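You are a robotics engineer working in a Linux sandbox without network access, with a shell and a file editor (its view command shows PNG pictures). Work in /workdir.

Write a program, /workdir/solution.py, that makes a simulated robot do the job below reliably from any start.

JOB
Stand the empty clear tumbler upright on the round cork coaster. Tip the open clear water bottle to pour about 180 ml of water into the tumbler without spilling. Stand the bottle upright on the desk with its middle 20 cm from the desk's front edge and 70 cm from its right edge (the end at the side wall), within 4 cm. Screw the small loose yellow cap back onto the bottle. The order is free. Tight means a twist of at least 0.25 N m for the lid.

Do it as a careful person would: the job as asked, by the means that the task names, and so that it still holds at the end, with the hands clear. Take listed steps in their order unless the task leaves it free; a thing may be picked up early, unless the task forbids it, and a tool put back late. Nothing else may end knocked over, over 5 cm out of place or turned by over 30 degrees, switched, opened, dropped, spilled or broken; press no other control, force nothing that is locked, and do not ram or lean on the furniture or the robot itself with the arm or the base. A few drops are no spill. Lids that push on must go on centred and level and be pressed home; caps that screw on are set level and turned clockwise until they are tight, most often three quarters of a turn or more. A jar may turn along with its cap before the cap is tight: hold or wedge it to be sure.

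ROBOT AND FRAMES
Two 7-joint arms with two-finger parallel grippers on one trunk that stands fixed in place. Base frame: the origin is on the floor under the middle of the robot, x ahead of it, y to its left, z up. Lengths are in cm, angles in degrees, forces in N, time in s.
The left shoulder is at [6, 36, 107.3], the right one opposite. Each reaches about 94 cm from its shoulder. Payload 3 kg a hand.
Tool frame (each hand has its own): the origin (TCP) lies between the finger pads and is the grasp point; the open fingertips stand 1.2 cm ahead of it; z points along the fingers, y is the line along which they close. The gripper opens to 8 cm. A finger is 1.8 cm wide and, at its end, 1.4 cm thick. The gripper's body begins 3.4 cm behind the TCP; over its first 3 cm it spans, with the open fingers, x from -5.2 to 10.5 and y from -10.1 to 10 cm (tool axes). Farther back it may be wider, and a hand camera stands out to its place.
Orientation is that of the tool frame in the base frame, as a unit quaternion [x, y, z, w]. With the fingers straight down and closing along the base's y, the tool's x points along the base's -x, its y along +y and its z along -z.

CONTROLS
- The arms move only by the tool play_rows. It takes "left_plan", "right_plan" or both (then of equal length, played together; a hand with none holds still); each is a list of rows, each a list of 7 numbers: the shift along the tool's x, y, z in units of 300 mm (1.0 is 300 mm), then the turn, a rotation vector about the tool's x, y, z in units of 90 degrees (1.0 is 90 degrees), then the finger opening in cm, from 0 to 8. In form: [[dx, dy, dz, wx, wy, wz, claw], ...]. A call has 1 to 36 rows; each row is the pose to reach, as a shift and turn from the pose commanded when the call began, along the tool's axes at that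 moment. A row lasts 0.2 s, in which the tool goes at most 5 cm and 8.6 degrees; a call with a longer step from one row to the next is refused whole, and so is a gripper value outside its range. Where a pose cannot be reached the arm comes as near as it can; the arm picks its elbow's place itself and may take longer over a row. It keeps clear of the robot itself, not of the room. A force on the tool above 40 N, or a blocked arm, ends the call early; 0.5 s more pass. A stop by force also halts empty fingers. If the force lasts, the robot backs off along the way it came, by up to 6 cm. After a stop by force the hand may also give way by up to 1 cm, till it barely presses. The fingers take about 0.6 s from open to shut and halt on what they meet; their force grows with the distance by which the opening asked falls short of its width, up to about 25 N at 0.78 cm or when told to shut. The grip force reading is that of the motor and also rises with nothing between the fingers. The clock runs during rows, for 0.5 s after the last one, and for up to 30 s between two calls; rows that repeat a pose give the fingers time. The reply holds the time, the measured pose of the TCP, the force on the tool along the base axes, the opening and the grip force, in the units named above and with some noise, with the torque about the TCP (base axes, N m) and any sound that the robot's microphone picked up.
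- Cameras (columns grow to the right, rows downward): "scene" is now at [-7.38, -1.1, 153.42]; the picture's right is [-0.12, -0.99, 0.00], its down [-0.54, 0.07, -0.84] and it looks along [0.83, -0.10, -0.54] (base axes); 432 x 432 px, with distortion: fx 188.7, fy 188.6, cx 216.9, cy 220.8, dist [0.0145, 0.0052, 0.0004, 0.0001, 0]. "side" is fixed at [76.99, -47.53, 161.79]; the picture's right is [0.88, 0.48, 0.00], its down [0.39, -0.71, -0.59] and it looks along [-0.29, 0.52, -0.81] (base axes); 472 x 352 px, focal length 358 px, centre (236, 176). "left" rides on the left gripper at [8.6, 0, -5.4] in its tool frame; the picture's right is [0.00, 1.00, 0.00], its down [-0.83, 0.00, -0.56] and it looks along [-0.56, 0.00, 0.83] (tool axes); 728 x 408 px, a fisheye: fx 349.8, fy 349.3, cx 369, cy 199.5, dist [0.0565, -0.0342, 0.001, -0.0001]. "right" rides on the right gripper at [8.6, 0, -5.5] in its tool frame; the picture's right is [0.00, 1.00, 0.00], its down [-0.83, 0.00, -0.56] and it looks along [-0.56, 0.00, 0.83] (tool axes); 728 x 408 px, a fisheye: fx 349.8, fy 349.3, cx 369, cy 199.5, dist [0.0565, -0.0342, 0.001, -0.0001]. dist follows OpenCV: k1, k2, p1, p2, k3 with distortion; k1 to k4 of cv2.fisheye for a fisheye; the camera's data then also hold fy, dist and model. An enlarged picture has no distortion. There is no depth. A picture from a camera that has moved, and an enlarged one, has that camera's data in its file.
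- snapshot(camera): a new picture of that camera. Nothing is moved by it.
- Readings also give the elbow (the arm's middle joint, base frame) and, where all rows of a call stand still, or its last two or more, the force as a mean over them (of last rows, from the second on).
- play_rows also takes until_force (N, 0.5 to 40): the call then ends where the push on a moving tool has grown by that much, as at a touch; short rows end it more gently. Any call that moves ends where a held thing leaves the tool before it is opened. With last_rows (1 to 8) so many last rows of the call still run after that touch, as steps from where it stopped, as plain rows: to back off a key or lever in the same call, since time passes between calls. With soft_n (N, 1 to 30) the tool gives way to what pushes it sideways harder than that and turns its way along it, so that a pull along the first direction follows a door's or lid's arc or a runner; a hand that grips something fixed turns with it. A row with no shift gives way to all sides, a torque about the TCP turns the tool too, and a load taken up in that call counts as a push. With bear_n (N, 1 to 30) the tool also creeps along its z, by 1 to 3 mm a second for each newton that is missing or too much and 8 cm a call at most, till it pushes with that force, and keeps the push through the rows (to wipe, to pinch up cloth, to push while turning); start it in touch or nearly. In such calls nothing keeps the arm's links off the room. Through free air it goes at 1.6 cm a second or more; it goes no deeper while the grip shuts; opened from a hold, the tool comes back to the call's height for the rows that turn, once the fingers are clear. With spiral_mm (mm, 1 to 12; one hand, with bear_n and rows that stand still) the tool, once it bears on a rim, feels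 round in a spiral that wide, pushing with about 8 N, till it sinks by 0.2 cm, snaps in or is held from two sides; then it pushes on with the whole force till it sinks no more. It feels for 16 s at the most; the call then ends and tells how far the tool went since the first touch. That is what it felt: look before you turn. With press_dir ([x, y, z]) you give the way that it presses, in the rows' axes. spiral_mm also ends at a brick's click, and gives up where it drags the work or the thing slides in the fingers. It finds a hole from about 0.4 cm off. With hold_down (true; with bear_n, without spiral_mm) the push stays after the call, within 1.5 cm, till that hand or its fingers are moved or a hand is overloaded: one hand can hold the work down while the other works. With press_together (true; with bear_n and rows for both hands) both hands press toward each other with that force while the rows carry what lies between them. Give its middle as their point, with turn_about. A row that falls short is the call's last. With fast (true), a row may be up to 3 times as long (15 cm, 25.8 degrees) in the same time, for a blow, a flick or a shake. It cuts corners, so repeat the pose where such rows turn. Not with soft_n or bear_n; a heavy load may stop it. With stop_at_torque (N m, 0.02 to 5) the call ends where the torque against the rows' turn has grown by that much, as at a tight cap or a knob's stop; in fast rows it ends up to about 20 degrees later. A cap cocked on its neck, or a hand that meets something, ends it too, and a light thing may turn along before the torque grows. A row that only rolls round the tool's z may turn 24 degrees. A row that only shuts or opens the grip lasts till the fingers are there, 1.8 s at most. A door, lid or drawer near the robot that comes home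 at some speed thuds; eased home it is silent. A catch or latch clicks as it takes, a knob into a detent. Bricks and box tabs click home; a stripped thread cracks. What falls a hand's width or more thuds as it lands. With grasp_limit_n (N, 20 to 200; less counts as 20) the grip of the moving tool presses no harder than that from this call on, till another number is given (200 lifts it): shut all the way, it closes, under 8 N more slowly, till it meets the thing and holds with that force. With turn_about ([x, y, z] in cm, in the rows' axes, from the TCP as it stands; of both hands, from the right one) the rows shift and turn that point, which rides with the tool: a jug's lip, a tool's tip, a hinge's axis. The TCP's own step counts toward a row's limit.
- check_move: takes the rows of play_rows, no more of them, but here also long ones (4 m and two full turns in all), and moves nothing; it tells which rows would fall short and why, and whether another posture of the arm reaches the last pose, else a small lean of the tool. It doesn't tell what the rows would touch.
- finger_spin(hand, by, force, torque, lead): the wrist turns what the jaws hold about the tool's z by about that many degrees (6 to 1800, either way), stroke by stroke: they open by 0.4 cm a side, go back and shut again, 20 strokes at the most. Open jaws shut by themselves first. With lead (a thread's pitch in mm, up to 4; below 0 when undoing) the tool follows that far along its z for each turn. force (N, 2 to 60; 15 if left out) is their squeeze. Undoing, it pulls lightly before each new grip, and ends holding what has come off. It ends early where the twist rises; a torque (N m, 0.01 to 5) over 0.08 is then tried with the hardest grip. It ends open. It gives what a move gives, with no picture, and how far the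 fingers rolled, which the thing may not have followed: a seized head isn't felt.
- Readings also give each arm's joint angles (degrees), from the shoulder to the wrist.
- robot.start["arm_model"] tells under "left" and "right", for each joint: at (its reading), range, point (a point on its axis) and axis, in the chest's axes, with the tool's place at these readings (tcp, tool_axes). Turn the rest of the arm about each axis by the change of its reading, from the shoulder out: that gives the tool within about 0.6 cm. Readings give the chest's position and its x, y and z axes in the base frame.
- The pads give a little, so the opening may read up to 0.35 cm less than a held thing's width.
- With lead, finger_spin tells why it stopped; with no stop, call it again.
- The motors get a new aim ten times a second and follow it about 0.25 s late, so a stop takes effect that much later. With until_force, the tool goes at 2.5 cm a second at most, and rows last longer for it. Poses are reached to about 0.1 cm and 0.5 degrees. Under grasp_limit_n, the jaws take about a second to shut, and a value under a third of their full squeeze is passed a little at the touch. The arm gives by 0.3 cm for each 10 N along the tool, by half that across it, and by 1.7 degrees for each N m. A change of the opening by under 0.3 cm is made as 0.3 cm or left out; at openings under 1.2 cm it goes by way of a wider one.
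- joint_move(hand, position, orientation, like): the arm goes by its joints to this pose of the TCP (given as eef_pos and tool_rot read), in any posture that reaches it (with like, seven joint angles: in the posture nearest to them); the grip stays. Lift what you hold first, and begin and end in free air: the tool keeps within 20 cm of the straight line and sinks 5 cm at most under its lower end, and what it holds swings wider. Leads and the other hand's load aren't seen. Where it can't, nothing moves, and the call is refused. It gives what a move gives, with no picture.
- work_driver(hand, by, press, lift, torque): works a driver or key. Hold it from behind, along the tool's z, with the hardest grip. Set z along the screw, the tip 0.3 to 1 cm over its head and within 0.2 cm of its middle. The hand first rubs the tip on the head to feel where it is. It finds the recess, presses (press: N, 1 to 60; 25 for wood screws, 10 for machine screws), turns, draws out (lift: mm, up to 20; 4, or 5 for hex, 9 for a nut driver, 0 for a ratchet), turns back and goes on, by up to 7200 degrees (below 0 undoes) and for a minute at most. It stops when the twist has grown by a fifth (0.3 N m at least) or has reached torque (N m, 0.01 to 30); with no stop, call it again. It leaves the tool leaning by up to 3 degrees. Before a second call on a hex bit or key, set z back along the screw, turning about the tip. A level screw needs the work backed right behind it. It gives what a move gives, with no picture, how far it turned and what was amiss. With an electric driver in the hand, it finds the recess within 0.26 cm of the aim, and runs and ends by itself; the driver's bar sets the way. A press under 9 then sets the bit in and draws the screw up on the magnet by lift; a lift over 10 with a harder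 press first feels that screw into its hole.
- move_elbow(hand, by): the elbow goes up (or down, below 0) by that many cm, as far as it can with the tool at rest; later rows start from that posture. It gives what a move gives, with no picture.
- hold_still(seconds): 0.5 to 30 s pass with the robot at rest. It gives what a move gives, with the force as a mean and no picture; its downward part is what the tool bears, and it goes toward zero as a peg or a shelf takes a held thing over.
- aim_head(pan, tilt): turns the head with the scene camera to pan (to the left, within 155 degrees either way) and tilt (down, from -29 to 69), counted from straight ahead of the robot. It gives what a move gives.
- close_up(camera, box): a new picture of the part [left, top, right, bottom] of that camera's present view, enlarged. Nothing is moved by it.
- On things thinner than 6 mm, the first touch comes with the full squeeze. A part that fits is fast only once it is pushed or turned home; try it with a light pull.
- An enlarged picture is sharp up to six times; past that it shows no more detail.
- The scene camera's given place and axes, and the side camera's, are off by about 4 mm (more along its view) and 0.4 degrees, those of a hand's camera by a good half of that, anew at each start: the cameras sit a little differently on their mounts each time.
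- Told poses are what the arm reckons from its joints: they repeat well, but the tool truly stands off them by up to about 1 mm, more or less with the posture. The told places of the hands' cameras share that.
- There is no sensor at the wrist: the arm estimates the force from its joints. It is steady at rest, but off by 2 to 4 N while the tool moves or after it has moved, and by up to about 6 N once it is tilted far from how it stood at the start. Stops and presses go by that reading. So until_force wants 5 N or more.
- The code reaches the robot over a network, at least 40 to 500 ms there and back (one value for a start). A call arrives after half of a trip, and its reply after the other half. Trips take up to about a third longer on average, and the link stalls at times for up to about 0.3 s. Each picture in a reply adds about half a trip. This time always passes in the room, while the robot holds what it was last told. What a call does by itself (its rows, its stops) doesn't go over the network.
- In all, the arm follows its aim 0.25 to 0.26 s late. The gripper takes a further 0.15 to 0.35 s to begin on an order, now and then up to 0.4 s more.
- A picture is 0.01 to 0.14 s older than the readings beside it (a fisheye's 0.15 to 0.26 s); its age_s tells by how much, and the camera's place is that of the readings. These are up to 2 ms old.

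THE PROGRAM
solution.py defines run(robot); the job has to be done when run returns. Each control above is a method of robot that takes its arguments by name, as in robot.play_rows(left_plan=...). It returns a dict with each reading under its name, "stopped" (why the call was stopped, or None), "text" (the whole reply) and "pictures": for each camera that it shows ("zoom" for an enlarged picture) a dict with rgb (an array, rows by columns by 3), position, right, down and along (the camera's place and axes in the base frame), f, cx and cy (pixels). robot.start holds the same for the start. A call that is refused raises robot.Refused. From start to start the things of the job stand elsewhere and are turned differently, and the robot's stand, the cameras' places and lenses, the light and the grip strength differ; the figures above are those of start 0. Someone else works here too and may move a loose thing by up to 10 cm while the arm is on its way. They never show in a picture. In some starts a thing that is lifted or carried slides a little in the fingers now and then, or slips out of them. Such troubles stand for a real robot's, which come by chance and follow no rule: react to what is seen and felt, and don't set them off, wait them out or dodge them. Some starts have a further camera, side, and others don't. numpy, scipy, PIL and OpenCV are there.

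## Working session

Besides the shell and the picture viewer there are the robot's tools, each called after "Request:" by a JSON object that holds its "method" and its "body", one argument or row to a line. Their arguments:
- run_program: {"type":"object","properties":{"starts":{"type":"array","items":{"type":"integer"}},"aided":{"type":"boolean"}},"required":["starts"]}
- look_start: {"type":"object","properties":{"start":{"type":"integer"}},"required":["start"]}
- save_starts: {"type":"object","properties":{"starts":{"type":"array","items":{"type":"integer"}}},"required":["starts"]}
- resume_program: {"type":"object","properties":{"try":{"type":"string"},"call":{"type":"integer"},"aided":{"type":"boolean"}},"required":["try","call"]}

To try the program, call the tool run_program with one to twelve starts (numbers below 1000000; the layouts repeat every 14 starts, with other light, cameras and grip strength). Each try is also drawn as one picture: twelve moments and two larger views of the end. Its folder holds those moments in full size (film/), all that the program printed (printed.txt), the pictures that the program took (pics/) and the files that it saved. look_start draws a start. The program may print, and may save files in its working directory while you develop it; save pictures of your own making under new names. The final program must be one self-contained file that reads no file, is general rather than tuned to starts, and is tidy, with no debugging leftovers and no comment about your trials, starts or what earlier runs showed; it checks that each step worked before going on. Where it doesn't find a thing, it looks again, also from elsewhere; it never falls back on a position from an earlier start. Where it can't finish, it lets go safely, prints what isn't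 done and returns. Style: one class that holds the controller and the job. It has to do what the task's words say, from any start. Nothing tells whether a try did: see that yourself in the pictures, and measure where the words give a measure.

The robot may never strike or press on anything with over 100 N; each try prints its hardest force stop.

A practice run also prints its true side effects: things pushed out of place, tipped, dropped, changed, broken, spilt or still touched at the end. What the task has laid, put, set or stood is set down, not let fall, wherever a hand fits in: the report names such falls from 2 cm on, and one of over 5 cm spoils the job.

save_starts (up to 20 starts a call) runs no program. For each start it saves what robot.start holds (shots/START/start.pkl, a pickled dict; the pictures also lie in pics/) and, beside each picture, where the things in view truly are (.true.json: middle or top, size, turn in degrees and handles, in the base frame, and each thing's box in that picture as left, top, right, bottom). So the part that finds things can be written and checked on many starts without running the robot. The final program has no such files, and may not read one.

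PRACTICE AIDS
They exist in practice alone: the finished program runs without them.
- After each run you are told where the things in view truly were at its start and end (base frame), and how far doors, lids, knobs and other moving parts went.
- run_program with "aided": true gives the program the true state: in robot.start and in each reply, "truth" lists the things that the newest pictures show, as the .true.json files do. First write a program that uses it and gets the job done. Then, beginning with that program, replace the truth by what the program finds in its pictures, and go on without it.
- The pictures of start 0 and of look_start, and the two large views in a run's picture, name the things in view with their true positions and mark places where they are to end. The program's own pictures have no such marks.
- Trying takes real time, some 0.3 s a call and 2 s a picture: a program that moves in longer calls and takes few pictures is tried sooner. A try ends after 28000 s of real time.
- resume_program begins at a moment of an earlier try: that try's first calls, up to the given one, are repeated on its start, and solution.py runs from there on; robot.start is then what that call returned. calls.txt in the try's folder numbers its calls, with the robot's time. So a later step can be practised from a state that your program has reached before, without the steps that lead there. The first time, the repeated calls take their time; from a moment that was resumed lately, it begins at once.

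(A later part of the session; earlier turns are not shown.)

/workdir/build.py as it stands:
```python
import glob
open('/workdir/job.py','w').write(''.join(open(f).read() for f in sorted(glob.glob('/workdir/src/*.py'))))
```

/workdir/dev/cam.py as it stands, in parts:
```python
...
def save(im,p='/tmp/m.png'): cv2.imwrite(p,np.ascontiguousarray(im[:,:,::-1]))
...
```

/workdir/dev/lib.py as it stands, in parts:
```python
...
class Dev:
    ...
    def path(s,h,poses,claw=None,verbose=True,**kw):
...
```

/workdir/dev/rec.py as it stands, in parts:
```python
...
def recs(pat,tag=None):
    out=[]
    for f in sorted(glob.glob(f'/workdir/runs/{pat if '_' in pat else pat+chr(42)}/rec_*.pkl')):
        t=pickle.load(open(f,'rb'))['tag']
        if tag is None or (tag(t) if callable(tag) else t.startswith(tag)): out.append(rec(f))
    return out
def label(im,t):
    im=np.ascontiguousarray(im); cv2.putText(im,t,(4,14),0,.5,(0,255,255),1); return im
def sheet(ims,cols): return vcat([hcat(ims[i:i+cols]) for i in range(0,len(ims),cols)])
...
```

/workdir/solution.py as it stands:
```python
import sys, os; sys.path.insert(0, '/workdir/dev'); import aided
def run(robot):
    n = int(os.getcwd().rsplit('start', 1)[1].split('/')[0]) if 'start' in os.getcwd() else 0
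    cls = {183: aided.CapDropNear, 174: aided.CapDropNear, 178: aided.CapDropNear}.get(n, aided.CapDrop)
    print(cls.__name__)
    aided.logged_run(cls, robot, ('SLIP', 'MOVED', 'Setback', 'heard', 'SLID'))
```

```bash
cd /workdir; cut -c1-230 runs/042_start174/log.txt | head -12; sed -n 40,60p runs/042_start174/calls.txt; echo; cut -c1-230 runs/042_start179/log.txt | head -10;  python - <<'E'
import sys; sys.path.insert(0,'/workdir/dev')
from rec import *
R=[d for d in recs('042_start179') if 10<d['n']<32]
for d in R: print(d['n'],d['tag'],d['camera'],d['state']['t'],d['state']['right_opening'],d['state']['right_finger_force'],d['state']['right_eef_pos'],d['truth']['tumbler'])
save(sheet([label(d['pic']['rgb'],f"{d['n']} {d['tag']}") for d in R if d['camera']=='right'][:4],2))
E
```

```text
[6] t=7 w=21 survey {'tumbler': [69.0, -19.6], 'coaster': [79.2, -2.1], 'bottle': [71.2, 13.5], 'cap': [68.9, 2.9]} err {'tumbler': (-0.1, -0.1, 0.0), 'coaster': (-0.3, -0.1, 0.0), 'bottle': (-0.3, 0.1, 0.0)} goal [ 77.9  -14.05] 
[14] t=27 w=77 took right cap [69.16  3.05 76.51 90.   12.    0.  ] 3.05
[19] t=44 w=141 down right cap [ 71.93 -36.07  75.11] 3.05
[31] t=64 w=196 took right tumbler [ 65.54 -19.25  83.1   90.     0.     0.  ] 0.49
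[36] t=74 w=236 down right tumbler [79.24 -2.17 75.7 ] 0.49
Setback: it found no way there; nothing moved
[48] t=90 w=285 survey {'coaster': [79.1, -2.0], 'bottle': [71.2, 13.5], 'cap': [71.9, -36.1], 'tumbler': [79.1, -2.2]} err {'coaster': (-0.4, -0.0, 0.0), 'bottle': (-0.3, 0.1, 0.0), 'tumbler': (-0.1, -0.0, 0.0)} goal [ 77.9  -14.
[59] t=113 w=348 took left bottle [ 71.49  13.39  83.   -40.    90.   180.  ] 6.1
[60] t=113 w=351 pour plan ((-40, 1), array([ 71.09, -11.75,  91.16,  50.  ,  40.  ,   0.  ]))
[73] t=155 w=515 down left bottle [67.97 10.97 75.03] 6.13
[83] t=174 w=581 took right cap [ 71.88 -36.14  76.35  10.     0.     0.  ] 3.05
[87] t=184 w=617 SLIP made 15 [69.2  -3.99 78.05 30.48  0.    0.  ] [67.97 10.97 75.  ]
40 78.4 s snapshot
41 82.6 s play_rows
42 82.7 s snapshot
43 84.3 s play_rows
44 85.8 s play_rows
45 87.4 s play_rows
46 87.5 s snapshot
47 89.8 s play_rows
48 90.0 s snapshot
49 91.0 s snapshot
50 92.5 s play_rows
51 96.5 s joint_move
52 99.1 s play_rows
53 100.7 s play_rows
54 100.8 s snapshot
55 107.4 s play_rows
56 107.6 s snapshot
57 108.8 s play_rows
58 110.9 s play_rows
59 112.9 s play_rows
60 113.1 s snapshot

[6] t=8 w=23 survey {'tumbler': [57.3, 1.0], 'coaster': [73.8, 6.1], 'bottle': [66.3, 17.4], 'cap': [64.0, 9.2]} err {'tumbler': (-0.0, -0.0, 0.0), 'coaster': (0.1, -0.3, 0.0), 'bottle': (-0.0, 0.1, 0.0)} goal [72.95 -9.  ] [-0.05
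[15] t=29 w=82 took right tumbler [56.79  4.68 83.1  10.    0.    0.  ] 0.37
[17] t=31 w=93 SLIP right tumbler [56.79  4.68 86.71 10.    0.    0.  ] the tumbler slipped out {'centre': [57.2, 1.2, 81.3], 'tilt': 4}
Setback: the tumbler slipped out
[25] t=43 w=129 survey {'coaster': [73.8, 6.2], 'bottle': [66.3, 17.4], 'cap': [64.1, 9.2], 'tumbler': [56.3, 2.6]} err {'coaster': (0.1, -0.2, 0.0), 'bottle': (-0.0, 0.1, 0.0), 'tumbler': (0.1, -0.0, 0.0)} goal [72.95 -9.  ] [-0.
[34] t=62 w=183 took right tumbler [55.68  6.24 83.1  10.    0.    0.  ] 0.33
[40] t=72 w=234 SLID down right tumbler [73.84  6.21 76.12] 0.33
[56] t=103 w=324 took left bottle [ 66.05  17.28  83.   -40.    90.   180.  ] 6.03
[57] t=103 w=327 pour plan ((-35, 1), array([65.97, -3.26, 91.16, 50.  , 40.  ,  0.  ]))
[71] t=155 w=548 down left bottle [ 59.   -16.05  75.08] 5.99Traceback (most recent call last):
  File "<stdin>", line 4, in <module>
KeyError: 't'
```

View /tmp/m.png

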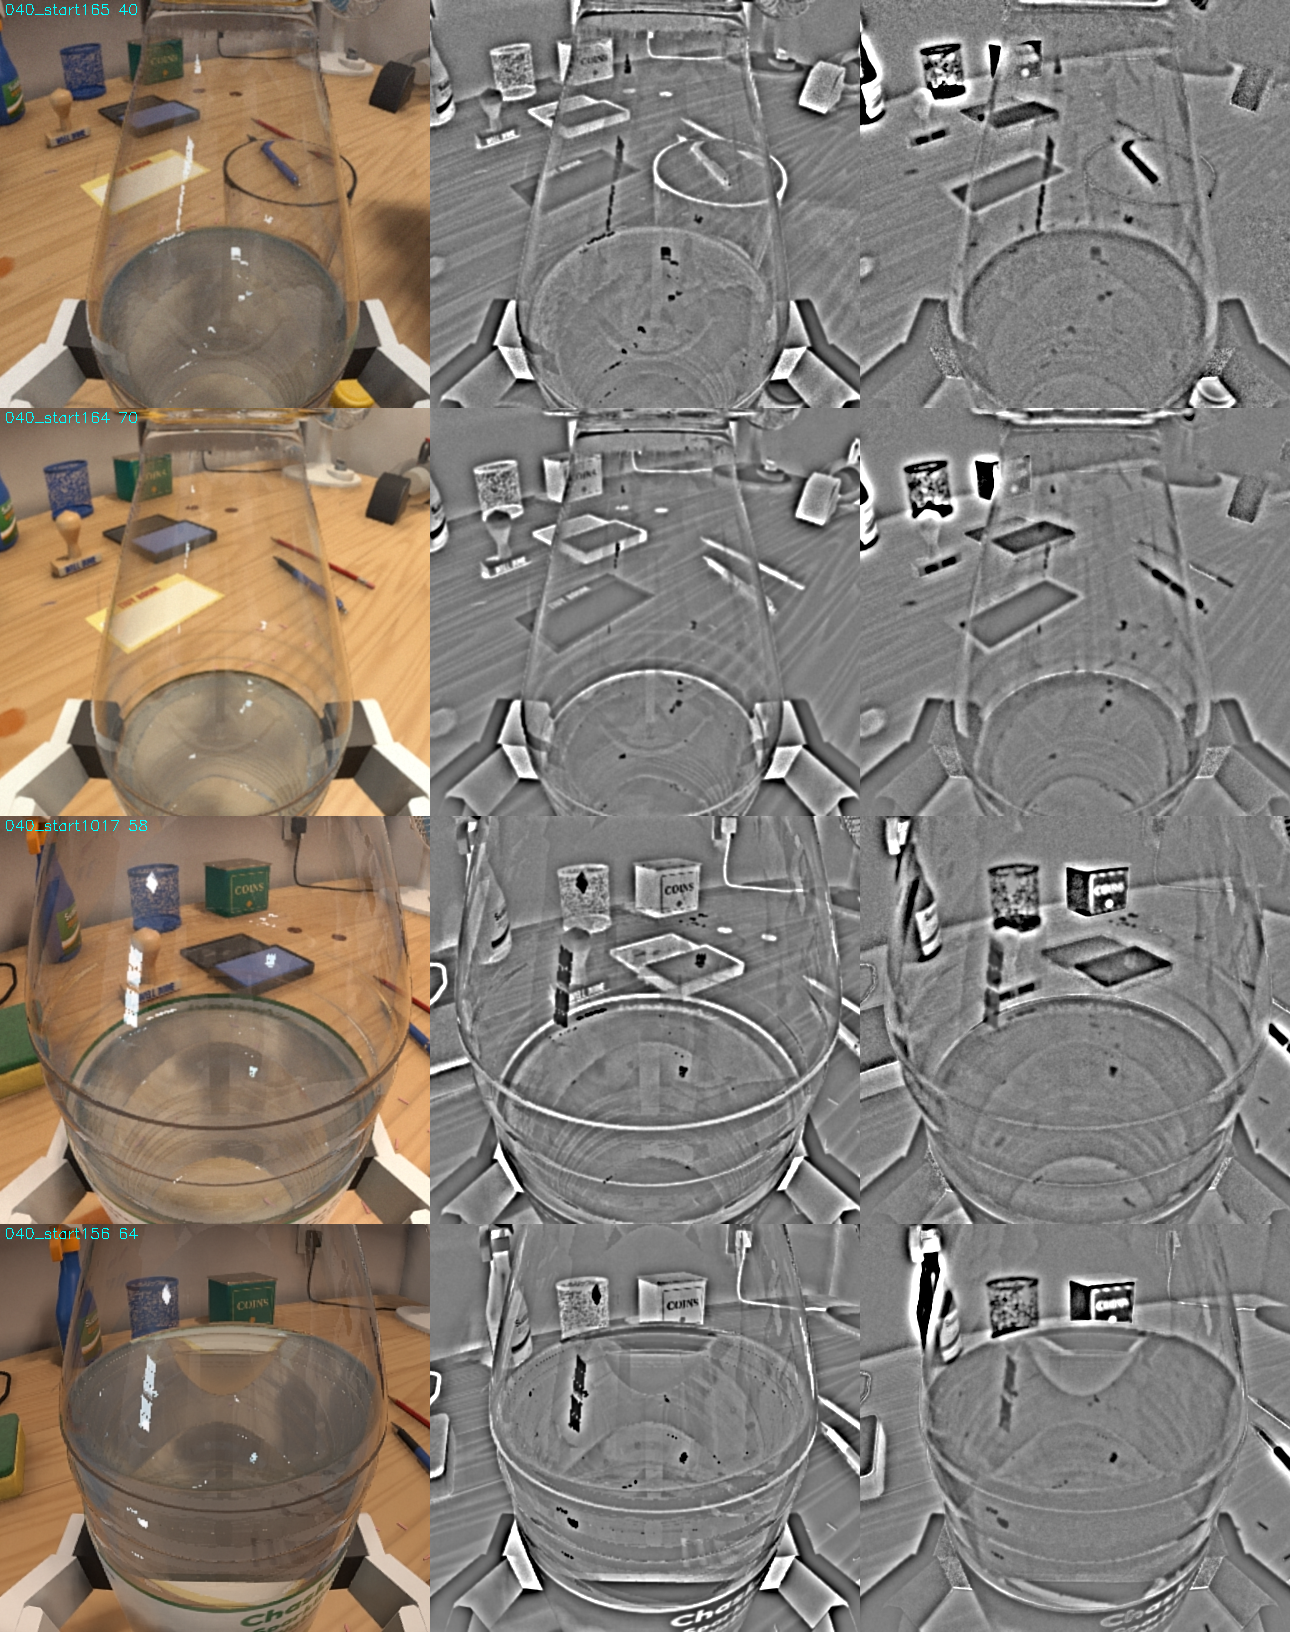

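```bash
cd /workdir; python - <<'E'
import sys; sys.path.insert(0,'/workdir/dev')
from rec import *
R=[d for d in recs('042_start179') if 10<d['n']<42]
for d in R: print(d['n'],d['tag'],d['camera'],d['state'],d['meas']['right'][0],d['truth']['tumbler'])
save(sheet([label(d['pic']['rgb'],f"{d['n']} {d['tag']}") for d in R if d['camera']=='right' and d['n'] in (11,17,25,38)or d['tag']=='slip'][:4],2))
E
sed -n 12,20p runs/042_start179/calls.txt; grep -h "took right tumbler\|took left tumbler" runs/04*/log.txt | awk '{print $NF}' | sort -n | tr '\n' ' '; echo; grep -h "took right tumbler" runs/03*/log.txt runs/02*/log.txt| awk '{print $NF}' | sort -n | tr '\n' ' '; grep -c "no way there" runs/*/printed.txt runs/*/log.txt | grep -v ":0"
```

```text
12 look tumbler right {'stopped': None, 'taken': ''} [56.75  4.6  87.55] {'name': 'tumbler', 'centre': [57.3, 1.0, 79.6], 'size': [8.0, 7.8, 9.2], 'yaw': 33.0, 'tilt': 0, 'foot_top_z': [75.0, 84.2]}
17 slip right {'stopped': None, 'taken': ''} [56.78  4.64 86.69] {'name': 'tumbler', 'centre': [57.2, 1.2, 81.3], 'size': [8.0, 7.8, 9.2], 'yaw': 35.0, 'tilt': 4, 'foot_top_z': [76.4, 86.2]}
23 calibrate  left {'stopped': None, 'taken': ''} [ 58.05 -23.97 117.99] {'name': 'tumbler', 'centre': [56.2, 2.6, 79.6], 'size': [8.0, 7.8, 9.2], 'yaw': 35.0, 'tilt': 0, 'foot_top_z': [75.0, 84.2]}
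25 calibrate  right {'stopped': None, 'taken': ''} [ 58.05 -23.97 118.  ] {'name': 'tumbler', 'centre': [56.2, 2.6, 79.6], 'size': [8.0, 7.8, 9.2], 'yaw': 35.0, 'tilt': 0, 'foot_top_z': [75.0, 84.2]}
26 look  left {'stopped': None, 'taken': ''} [ 58.05 -23.97 118.  ] {'name': 'tumbler', 'centre': [56.2, 2.6, 79.6], 'size': [8.0, 7.8, 9.2], 'yaw': 35.0, 'tilt': 0, 'foot_top_z': [75.0, 84.2]}
29 look tumbler right {'stopped': None, 'taken': ''} [55.61  6.27 96.09] {'name': 'tumbler', 'centre': [56.2, 2.6, 79.6], 'size': [8.0, 7.8, 9.2], 'yaw': 35.0, 'tilt': 0, 'foot_top_z': [75.0, 84.2]}
31 look tumbler right {'stopped': None, 'taken': ''} [55.69  6.23 87.63] {'name': 'tumbler', 'centre': [56.2, 2.6, 79.6], 'size': [8.0, 7.8, 9.2], 'yaw': 35.0, 'tilt': 0, 'foot_top_z': [75.0, 84.2]}
36 look  left {'stopped': None, 'taken': ''} [55.65  6.28 86.67] {'name': 'tumbler', 'centre': [56.2, 2.8, 83.0], 'size': [8.0, 7.8, 9.2], 'yaw': 36.0, 'tilt': 3, 'foot_top_z': [78.1, 87.8]}
38 look coaster right {'stopped': None, 'taken': ''} [70.61  5.62 86.94] {'name': 'tumbler', 'centre': [74.0, 6.2, 82.9], 'size': [8.0, 7.8, 9.2], 'yaw': 126.0, 'tilt': 3, 'foot_top_z': [78.0, 87.7]}
12 22.6 s snapshot
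13 23.7 s play_rows
14 26.6 s play_rows
15 28.8 s play_rows
16 30.7 s play_rows
17 31.0 s snapshot
18 33.0 s play_rows
19 34.3 s play_rows
20 35.5 s play_rows
0.33 0.36 0.37 0.37 0.43 0.44 0.45 0.46 0.47 0.47 0.47 0.48 0.48 0.48 0.48 0.49 0.49 0.49 0.49 0.5 0.52 0.52 0.53 0.53 0.54 0.55 0.55 
0.37 0.41 0.41 0.43 0.43 0.43 0.44 0.45 0.45 0.46 0.46 0.46 0.46 0.47 0.47 0.47 0.48 0.49 0.49 0.49 0.49 0.49 0.5 0.5 0.5 0.51 0.53 0.53 0.53 runs/042_start174/printed.txt:1
runs/042_start174/log.txt:1
```

View /tmp/m.png

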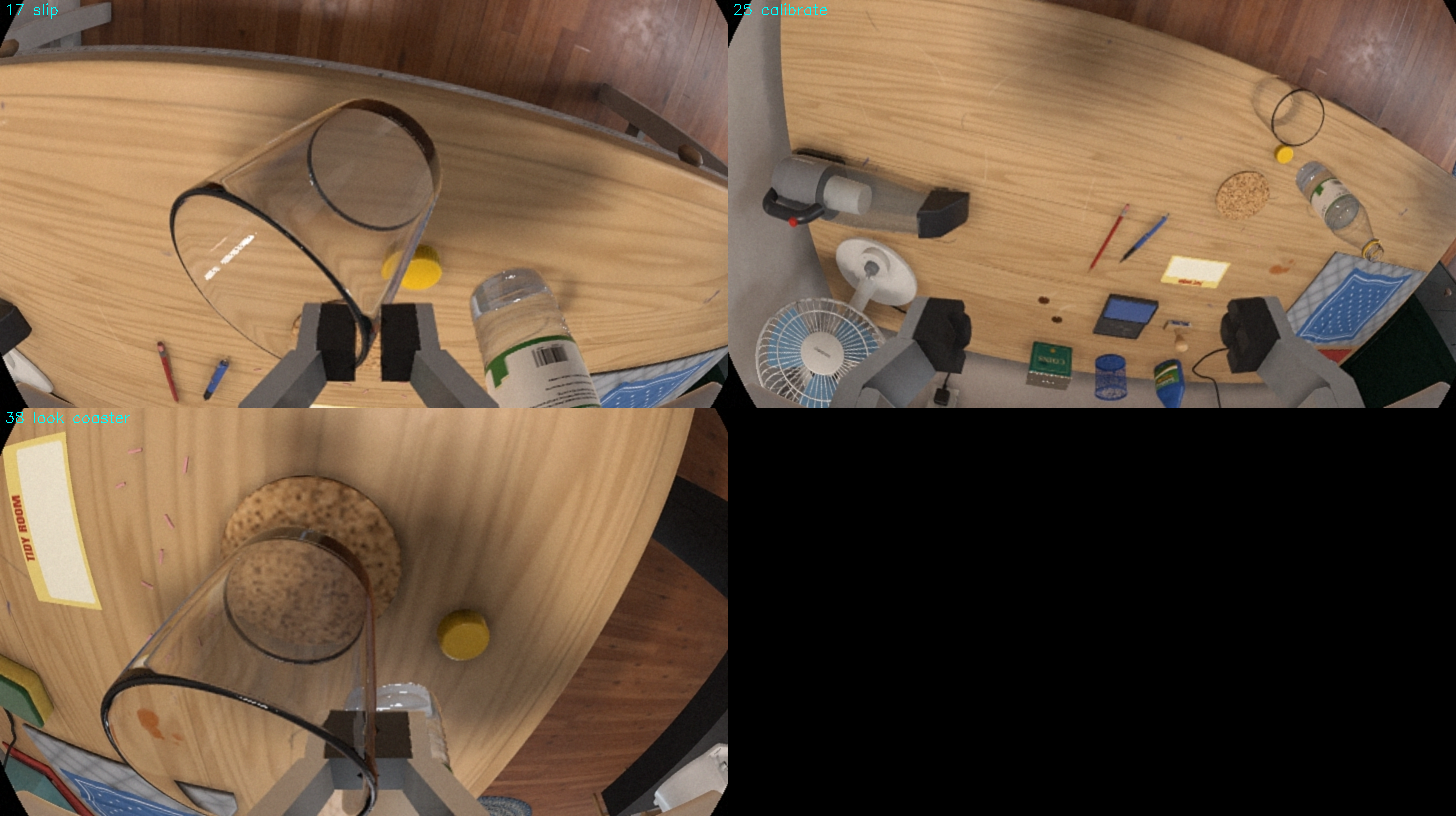

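```bash
cd /workdir; python build.py; cp job.py solution.py; python -m pyflakes solution.py 2>/dev/null; python -c "import solution"; awk 'length>120' solution.py; wc -l solution.py; cp solution.py /tmp/solution_v4.py
```

```text
1334 solution.py
```

Request:
{"method": "run_program", "body": {
  "starts": [1022,1023,1024,1025,1026,1027,1028,1029,1030,1031]
}}

```text
start 1022: the program ran to its end; ended at 330 s after 175 calls; force stops 0; side effects: none; picture: runs/043_start1022/film.png
truly, at the start (base frame, cm): tumbler middle [62.1, -23.7, 79.6], turned -44.0 degrees; coaster top [76.8, 1.3, 75.6], turned -92.0 degrees; water bottle middle [71.5, 17.8, 85.6], turned -5.0 degrees; desk top [100.5, 3.0, 75.0], turned -90.0 degrees; lid middle [67.2, 8.0, 75.6], turned -90.0 degrees
truly, at the end (base frame, cm): tumbler middle [76.6, 1.1, 80.2], turned -42.0 degrees; coaster top [76.9, 1.3, 75.6], turned -92.0 degrees; water bottle middle [78.7, -9.3, 85.6], turned -2.0 degrees; desk top [100.5, 3.0, 75.0], turned -90.0 degrees; lid middle [78.7, -9.3, 96.0], turned 33.0 degrees
truly, parts that move: desk left drawer slides from 0 (shut) to 380 (open) mm: 0 at the start, 0 to 0 on the way, 0 at the end; desk right drawer slides from 0 (shut) to 380 (open) mm: 0 at the start, 0 to 0 on the way, 0 at the end; desk cleaner bottle trigger turns from 0 (shut) to 20 (open) degrees: -0 at the start, -0 to -0 on the way, -0 at the end
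Done, with 176 ml in the tumbler

start 1023: the program ran to its end; ended at 402 s after 181 calls; force stops 0; side effects: none; picture: runs/043_start1023/film.png
truly, at the start (base frame, cm): tumbler middle [78.2, -21.9, 79.6], turned -76.0 degrees; coaster top [63.7, 13.7, 75.6], turned 26.0 degrees; water bottle middle [80.1, 9.4, 85.6], turned -75.0 degrees; desk top [100.5, -2.0, 75.0], turned -90.0 degrees; coaster middle [63.7, 13.7, 75.3], turned 26.0 degrees; lid middle [69.0, 1.7, 75.6], turned -90.0 degrees
truly, at the end (base frame, cm): tumbler middle [63.6, 13.6, 80.2], turned -75.0 degrees; coaster top [63.7, 13.7, 75.6], turned 26.0 degrees; water bottle middle [78.0, -14.1, 85.6], turned -17.0 degrees; desk top [100.5, -2.0, 75.0], turned -90.0 degrees; lid middle [78.0, -14.1, 96.0], turned 39.0 degrees
truly, parts that move: desk left drawer slides from 0 (shut) to 380 (open) mm: 0 at the start, 0 to 0 on the way, 0 at the end; desk right drawer slides from 0 (shut) to 380 (open) mm: 0 at the start, 0 to 0 on the way, 0 at the end; hand vacuum power button slides from 0 (shut) to 2 (open) mm: -0 at the start, -0 to -0 on the way, -0 at the end
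Done, with 175 ml in the tumbler

start 1024: the program ran to its end; ended at 336 s after 187 calls; force stops 0; side effects: none; picture: runs/043_start1024/film.png
truly, at the start (base frame, cm): tumbler middle [71.8, -17.4, 79.6], turned -133.0 degrees; coaster top [84.5, -4.3, 75.6], turned -90.0 degrees; water bottle middle [77.4, 10.4, 85.6], turned -93.0 degrees; desk top [105.5, -2.0, 75.0], turned -90.0 degrees; lid middle [74.0, 0.7, 75.6], turned -90.0 degrees
truly, at the end (base frame, cm): tumbler middle [84.3, -4.5, 80.2], turned 165.0 degrees; coaster top [84.6, -4.2, 75.6], turned -90.0 degrees; water bottle middle [82.9, -14.7, 85.6], turned -112.0 degrees; desk top [105.5, -2.0, 75.0], turned -90.0 degrees; lid middle [82.9, -14.7, 96.0], turned 20.0 degrees
truly, parts that move: desk left drawer slides from 0 (shut) to 380 (open) mm: 0 at the start, 0 to 0 on the way, 0 at the end; desk right drawer slides from 0 (shut) to 380 (open) mm: 0 at the start, 0 to 0 on the way, 0 at the end; desk cleaner bottle trigger turns from 0 (shut) to 20 (open) degrees: -0 at the start, -0 to -0 on the way, -0 at the end
Done, with 175 ml in the tumbler

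start 1025: the program ran to its end; ended at 299 s after 172 calls; force stops 0; side effects: none; picture: runs/043_start1025/film.png
truly, at the start (base frame, cm): tumbler middle [74.9, -25.1, 79.6], turned -39.0 degrees; coaster top [64.9, -11.9, 75.6], turned 80.0 degrees; water bottle middle [91.1, 12.5, 85.6], turned 125.0 degrees; desk top [100.5, -2.0, 75.0], turned -90.0 degrees
truly, at the end (base frame, cm): tumbler middle [64.7, -12.1, 80.2], turned -37.0 degrees; coaster top [64.9, -11.9, 75.6], turned 80.0 degrees; water bottle middle [78.0, -13.8, 85.6], turned 106.0 degrees; desk top [100.5, -2.0, 75.0], turned -90.0 degrees; lid middle [78.0, -13.8, 96.0], turned 48.0 degrees; coaster middle [64.9, -11.9, 75.3], turned 80.0 degrees
truly, parts that move: desk left drawer slides from 0 (shut) to 380 (open) mm: 0 at the start, 0 to 0 on the way, 0 at the end; desk right drawer slides from 0 (shut) to 380 (open) mm: 0 at the start, 0 to 0 on the way, 0 at the end; hand vacuum power button slides from 0 (shut) to 2 (open) mm: -0 at the start, -0 to -0 on the way, -0 at the end; desk cleaner bottle trigger turns from 0 (shut) to 20 (open) degrees: -0 at the start, -0 to -0 on the way, -0 at the end
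Done, with 174 ml in the tumbler

start 1026: the program ran to its end; ended at 411 s after 192 calls; force stops 0; side effects: none; picture: runs/043_start1026/film.png
truly, at the start (base frame, cm): tumbler middle [62.8, -4.9, 79.6], turned 15.0 degrees; coaster top [79.5, 0.4, 75.6], turned -90.0 degrees; water bottle middle [78.5, 15.4, 85.6], turned -90.0 degrees; desk top [100.5, 3.0, 75.0], turned -90.0 degrees
truly, at the end (base frame, cm): tumbler middle [79.1, 0.4, 80.2], turned 67.0 degrees; coaster top [79.5, 0.4, 75.6], turned -90.0 degrees; water bottle middle [77.7, -8.9, 85.6], turned -87.0 degrees; desk top [100.5, 3.0, 75.0], turned -90.0 degrees; lid middle [77.7, -8.9, 96.0], turned 28.0 degrees
truly, parts that move: desk left drawer slides from 0 (shut) to 380 (open) mm: 0 at the start, 0 to 0 on the way, 0 at the end; desk right drawer slides from 0 (shut) to 380 (open) mm: 0 at the start, 0 to 0 on the way, 0 at the end; hand vacuum power button slides from 0 (shut) to 2 (open) mm: -0 at the start, -0 to -0 on the way, -0 at the end; desk cleaner bottle trigger turns from 0 (shut) to 20 (open) degrees: -0 at the start, -0 to -0 on the way, -0 at the end
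Done, with 174 ml in the tumbler

start 1027: the program ran to its end; ended at 332 s after 177 calls; force stops 0; side effects: none; picture: runs/043_start1027/film.png
truly, at the start (base frame, cm): tumbler middle [69.0, -11.7, 79.6], turned 35.0 degrees; coaster top [79.5, 0.9, 75.6], turned -90.0 degrees; water bottle middle [74.9, 14.0, 85.6], turned 95.0 degrees; desk top [100.5, 3.0, 75.0], turned -90.0 degrees
truly, at the end (base frame, cm): tumbler middle [79.4, 0.6, 80.2], turned 76.0 degrees; coaster top [79.5, 0.9, 75.6], turned -90.0 degrees; water bottle middle [78.2, -9.1, 85.6], turned 90.0 degrees; desk top [100.5, 3.0, 75.0], turned -90.0 degrees; lid middle [78.2, -9.1, 96.0], turned 40.0 degrees
truly, parts that move: desk left drawer slides from 0 (shut) to 380 (open) mm: 0 at the start, 0 to 0 on the way, 0 at the end; desk right drawer slides from 0 (shut) to 380 (open) mm: 0 at the start, 0 to 0 on the way, 0 at the end; hand vacuum power button slides from 0 (shut) to 2 (open) mm: -0 at the start, -0 to -0 on the way, -0 at the end; desk cleaner bottle trigger turns from 0 (shut) to 20 (open) degrees: -0 at the start, -0 to -0 on the way, -0 at the end
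Done, with 179 ml in the tumbler

start 1028: the program ran to its end; ended at 375 s after 183 calls; force stops 0; side effects: none; picture: runs/043_start1028/film.png
truly, at the start (base frame, cm): tumbler middle [69.1, -19.5, 79.6], turned -4.0 degrees; coaster top [79.5, -2.0, 75.6], turned -90.0 degrees; water bottle middle [71.5, 13.4, 85.6], turned -121.0 degrees; desk top [100.5, -2.0, 75.0], turned -90.0 degrees
truly, at the end (base frame, cm): tumbler middle [79.1, -2.4, 80.2], turned -3.0 degrees; coaster top [79.6, -2.0, 75.6], turned -90.0 degrees; water bottle middle [77.7, -14.4, 85.6], turned -127.0 degrees; desk top [100.5, -2.0, 75.0], turned -90.0 degrees; lid middle [77.7, -14.4, 96.0], turned 32.0 degrees
truly, parts that move: desk left drawer slides from 0 (shut) to 380 (open) mm: 0 at the start, 0 to 0 on the way, 0 at the end; desk right drawer slides from 0 (shut) to 380 (open) mm: 0 at the start, 0 to 0 on the way, 0 at the end; hand vacuum power button slides from 0 (shut) to 2 (open) mm: -0 at the start, -0 to -0 on the way, -0 at the end; desk cleaner bottle trigger turns from 0 (shut) to 20 (open) degrees: -0 at the start, -0 to -0 on the way, -0 at the end
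Done, with 179 ml in the tumbler

start 1029: the program ran to its end; ended at 372 s after 191 calls; force stops 0; side effects: none; picture: runs/043_start1029/film.png
truly, at the start (base frame, cm): tumbler middle [75.8, -42.4, 79.6], turned -87.0 degrees; coaster top [69.9, -6.7, 75.6], turned -167.0 degrees; water bottle middle [82.0, 14.2, 85.6], turned 93.0 degrees; desk top [105.5, 3.0, 75.0], turned -90.0 degrees; coaster middle [69.9, -6.7, 75.3], turned -167.0 degrees
truly, at the end (base frame, cm): tumbler middle [69.7, -6.6, 80.2], turned -86.0 degrees; coaster top [69.9, -6.7, 75.6], turned -167.0 degrees; water bottle middle [82.8, -9.2, 85.6], turned 91.0 degrees; desk top [105.5, 3.0, 75.0], turned -90.0 degrees; lid middle [82.8, -9.2, 96.0], turned 31.0 degrees
truly, parts that move: desk left drawer slides from 0 (shut) to 380 (open) mm: 0 at the start, 0 to 0 on the way, 0 at the end; desk right drawer slides from 0 (shut) to 380 (open) mm: 0 at the start, 0 to 0 on the way, 0 at the end; hand vacuum power button slides from 0 (shut) to 2 (open) mm: -0 at the start, -0 to -0 on the way, -0 at the end
Done, with 179 ml in the tumbler

start 1030: the program ran to its end; ended at 326 s after 196 calls; force stops 0; side effects: none; picture: runs/043_start1030/film.png
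truly, at the start (base frame, cm): tumbler middle [80.1, -18.6, 79.6], turned -71.0 degrees; coaster top [76.7, 8.0, 75.6], turned -90.0 degrees; water bottle middle [75.7, 23.0, 85.6], turned -90.0 degrees; desk top [100.5, 8.0, 75.0], turned -90.0 degrees; lid middle [66.2, 13.0, 75.6], turned -90.0 degrees
truly, at the end (base frame, cm): tumbler middle [76.4, 8.0, 80.2], turned 27.0 degrees; coaster top [76.8, 8.0, 75.6], turned -90.0 degrees; water bottle middle [78.2, -3.5, 85.6], turned -90.0 degrees; desk top [100.5, 8.0, 75.0], turned -90.0 degrees; lid middle [78.2, -3.5, 96.0], turned 42.0 degrees
truly, parts that move: desk left drawer slides from 0 (shut) to 380 (open) mm: 0 at the start, 0 to 0 on the way, 0 at the end; desk right drawer slides from 0 (shut) to 380 (open) mm: 0 at the start, 0 to 0 on the way, 0 at the end; hand vacuum power button slides from 0 (shut) to 2 (open) mm: -0 at the start, -0 to -0 on the way, -0 at the end; desk fan speed dial turns from 0 (shut) to 120 (open) degrees: 0 at the start, 0 to 0 on the way, 0 at the end; desk fan vanes turns from 0 (shut) to 180 (open) degrees: 0 at the start, 0 to 0 on the way, 0 at the end; desk cleaner bottle trigger turns from 0 (shut) to 20 (open) degrees: -0 at the start, -0 to -0 on the way, -0 at the end
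Done, with 174 ml in the tumbler

start 1031: the program ran to its end; ended at 355 s after 190 calls; force stops 0; side effects: none; picture: runs/043_start1031/film.png
truly, at the start (base frame, cm): tumbler middle [66.3, -29.2, 79.6], turned -139.0 degrees; coaster top [78.8, 6.2, 75.6], turned 80.0 degrees; water bottle middle [94.0, 20.8, 85.6], turned 61.0 degrees; desk top [100.5, 3.0, 75.0], turned -90.0 degrees; lid middle [69.0, 9.6, 75.6], turned -90.0 degrees; coaster middle [78.8, 6.2, 75.3], turned 80.0 degrees
truly, at the end (base frame, cm): tumbler middle [78.8, 6.1, 80.2], turned -141.0 degrees; coaster top [78.8, 6.2, 75.6], turned 80.0 degrees; water bottle middle [78.2, -8.8, 85.6], turned 45.0 degrees; desk top [100.5, 3.0, 75.0], turned -90.0 degrees; lid middle [78.2, -8.8, 96.0], turned 31.0 degrees
truly, parts that move: desk left drawer slides from 0 (shut) to 380 (open) mm: 0 at the start, 0 to 0 on the way, 0 at the end; desk right drawer slides from 0 (shut) to 380 (open) mm: 0 at the start, 0 to 0 on the way, 0 at the end; hand vacuum power button slides from 0 (shut) to 2 (open) mm: -0 at the start, -0 to -0 on the way, -0 at the end; desk fan speed dial turns from 0 (shut) to 120 (open) degrees: 0 at the start, 0 to 0 on the way, 0 at the end; desk fan vanes turns from 0 (shut) to 180 (open) degrees: 0 at the start, 0 to 0 on the way, 0 at the end; desk cleaner bottle trigger turns from 0 (shut) to 20 (open) degrees: -0 at the start, -0 to -0 on the way, -0 at the end
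Done, with 181 ml in the tumbler
```

```bash
cd /workdir; cat dev/levels.py; python dev/levels.py $(ls -d runs/043_* | xargs -n1 basename) 2>&1 | tail -12; ls runs/043_start1022/pics | tail -12; ls runs/043_start1022/film
```

```text
import sys,re,os; sys.path.insert(0,'/workdir/dev')
from rec import *
import cam
ims=[]
for d in sorted(sum([glob.glob(f'/workdir/runs/{r}_start*') for r in sys.argv[1:]],[])):
    fs=sorted(f[:-4] for f in glob.glob(d+'/pics/*.png') if not os.path.basename(f).startswith('000'))
    last=None; run=0
    for f in fs:
        if f.endswith('zoom'):
            run+=1
            if run>=8: last=f
        else: run=0
    if last is None: continue
    im=cam.load(last)['rgb']
    ims.append(label(cv2.resize(im,(380,380),interpolation=cv2.INTER_AREA),d.split('start')[1]+' '+open(d+'/printed.txt').read().strip().split('\n')[-1][:22]))
save(sheet(ims,5))
Traceback (most recent call last):
  File "/workdir/dev/levels.py", line 16, in <module>
    save(sheet(ims,5))
         ~~~~~^^^^^^^
  File "/workdir/dev/rec.py", line 15, in sheet
    def sheet(ims,cols): return vcat([hcat(ims[i:i+cols]) for i in range(0,len(ims),cols)])
                                ~~~~^^^^^^^^^^^^^^^^^^^^^^^^^^^^^^^^^^^^^^^^^^^^^^^^^^^^^^^
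  File "/workdir/dev/cam.py", line 37, in vcat
    w=max(i.shape[1] for i in ims); return np.vstack([np.pad(i,((0,0),(0,w-i.shape[1]),(0,0))) for i in ims])
ValueError: max() iterable argument is empty
178_right.json
178_right.png
181_right.json
181_right.png
193_left.json
193_left.png
202_right.json
202_right.png
205_left.json
205_left.png
207_right.json
207_right.png
00_0s.png
01_23s.png
02_45s.png
03_65s.png
04_85s.png
05_108s.png
06_132s.png
07_157s.png
08_195s.png
09_231s.png
10_288s.png
11_330s.png
```

```bash
cd /workdir && cmp solution.py job.py && cmp solution.py /tmp/solution_v4.py && echo same && ls runs | tail -15 && python dev/levels.py 043
```

```text
same
042_start174
042_start178
042_start179
042_start181
042_start183
043_start1022
043_start1023
043_start1024
043_start1025
043_start1026
043_start1027
043_start1028
043_start1029
043_start1030
043_start1031
```

View /tmp/m.png

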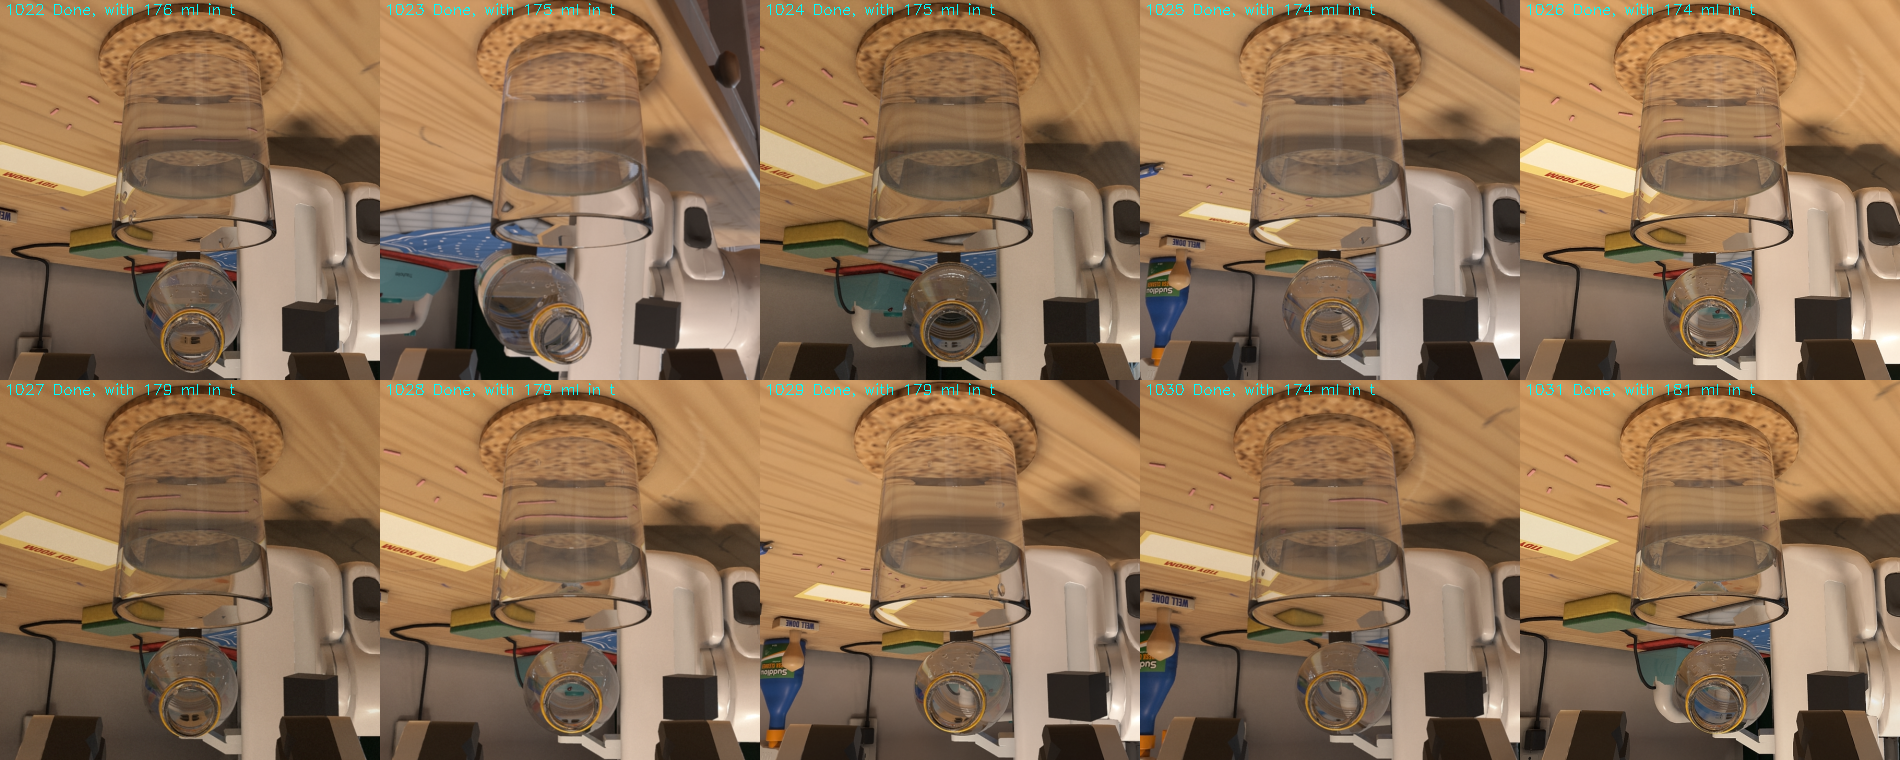

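```bash
cd /workdir && cat dev/levels.py; ls runs/043_start1022; for d in runs/043_*; do echo == $d; cat $d/printed.txt; done
```

```text
import sys,re,os; sys.path.insert(0,'/workdir/dev')
from rec import *
import cam
ims=[]
for d in sorted(sum([glob.glob(f'/workdir/runs/{r}_start*') for r in sys.argv[1:]],[])):
    fs=sorted(f[:-4] for f in glob.glob(d+'/pics/*.png') if not os.path.basename(f).startswith('000'))
    last=None; run=0
    for f in fs:
        if f.endswith('zoom'):
            run+=1
            if run>=8: last=f
        else: run=0
    if last is None: continue
    im=cam.load(last)['rgb']
    ims.append(label(cv2.resize(im,(380,380),interpolation=cv2.INTER_AREA),d.split('start')[1]+' '+open(d+'/printed.txt').read().strip().split('\n')[-1][:22]))
save(sheet(ims,5))
calls.txt
film
film.png
pics
printed.txt
solution.py
== runs/043_start1022
Done, with 176 ml in the tumbler
== runs/043_start1023
Done, with 175 ml in the tumbler
== runs/043_start1024
Done, with 175 ml in the tumbler
== runs/043_start1025
Done, with 174 ml in the tumbler
== runs/043_start1026
Done, with 174 ml in the tumbler
== runs/043_start1027
Done, with 179 ml in the tumbler
== runs/043_start1028
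Done, with 179 ml in the tumbler
== runs/043_start1029
Done, with 179 ml in the tumbler
== runs/043_start1030
Done, with 174 ml in the tumbler
== runs/043_start1031
Done, with 181 ml in the tumbler
```

View /workdir/runs/043_start1031/film.png

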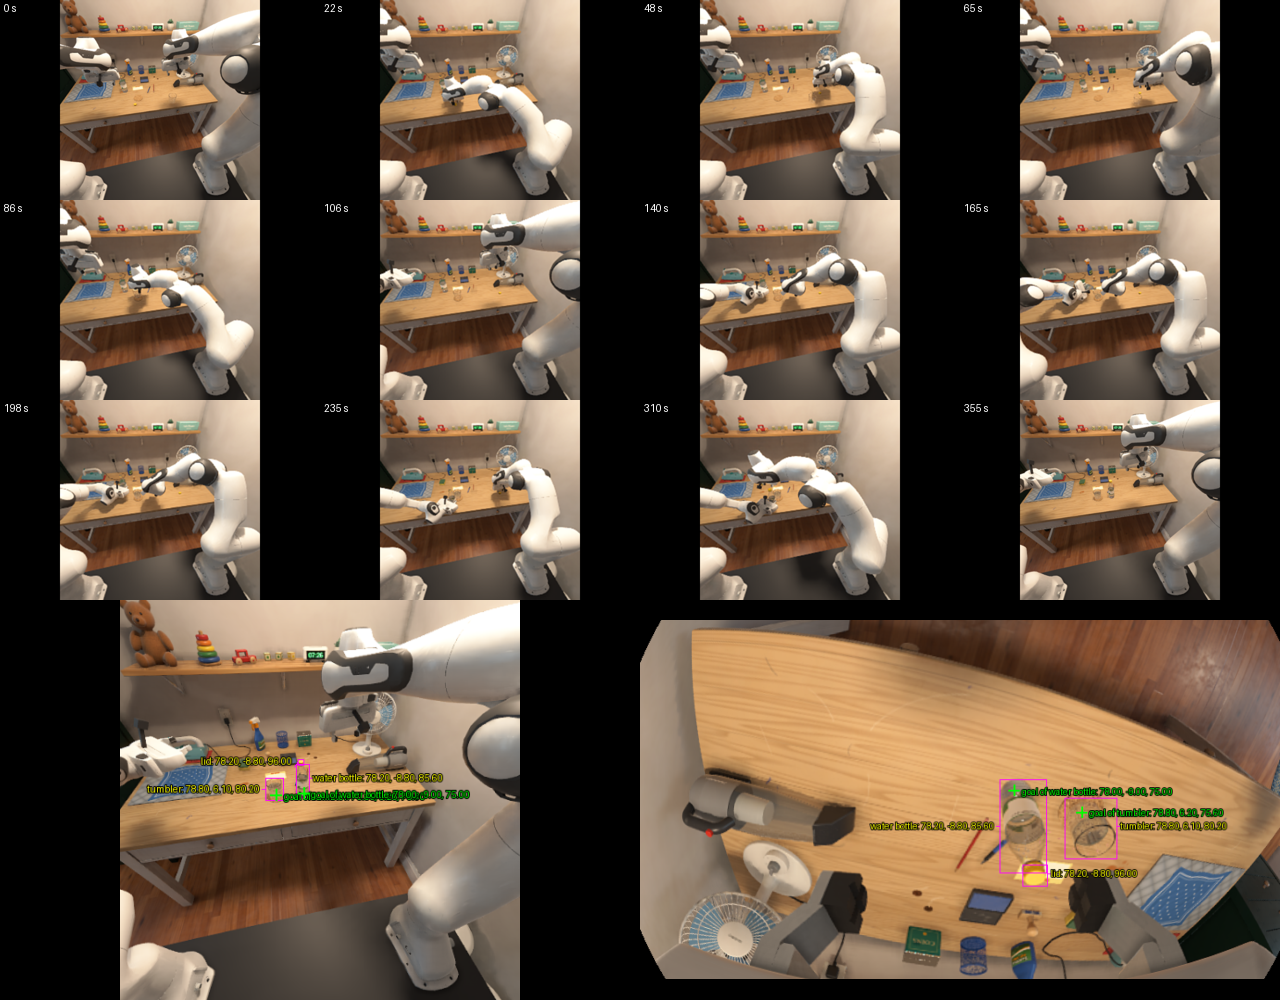

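```bash
cd /workdir && for d in runs/043_*; do cmp $d/solution.py solution.py; echo "$d: $(grep -n -i -E 'finger_spin|torque' $d/calls.txt | tail -3 | cut -c1-200)"; done; grep -n -i -E "open\(|imread|np\.load|pickle|truth|start [0-9]|trial" solution.py
```

```text
runs/043_start1022: 140:140 271.2 s finger_spin
runs/043_start1023: 151:151 341.8 s finger_spin
runs/043_start1024: 153:153 279.6 s finger_spin
runs/043_start1025: 141:141 248.4 s finger_spin
runs/043_start1026: 159:159 343.3 s finger_spin
runs/043_start1027: 144:144 275.5 s finger_spin
runs/043_start1028: 152:152 308.9 s finger_spin
runs/043_start1029: 159:159 309.5 s finger_spin
runs/043_start1030: 163:163 274.8 s finger_spin
runs/043_start1031: 155:155 294.2 s finger_spin
```

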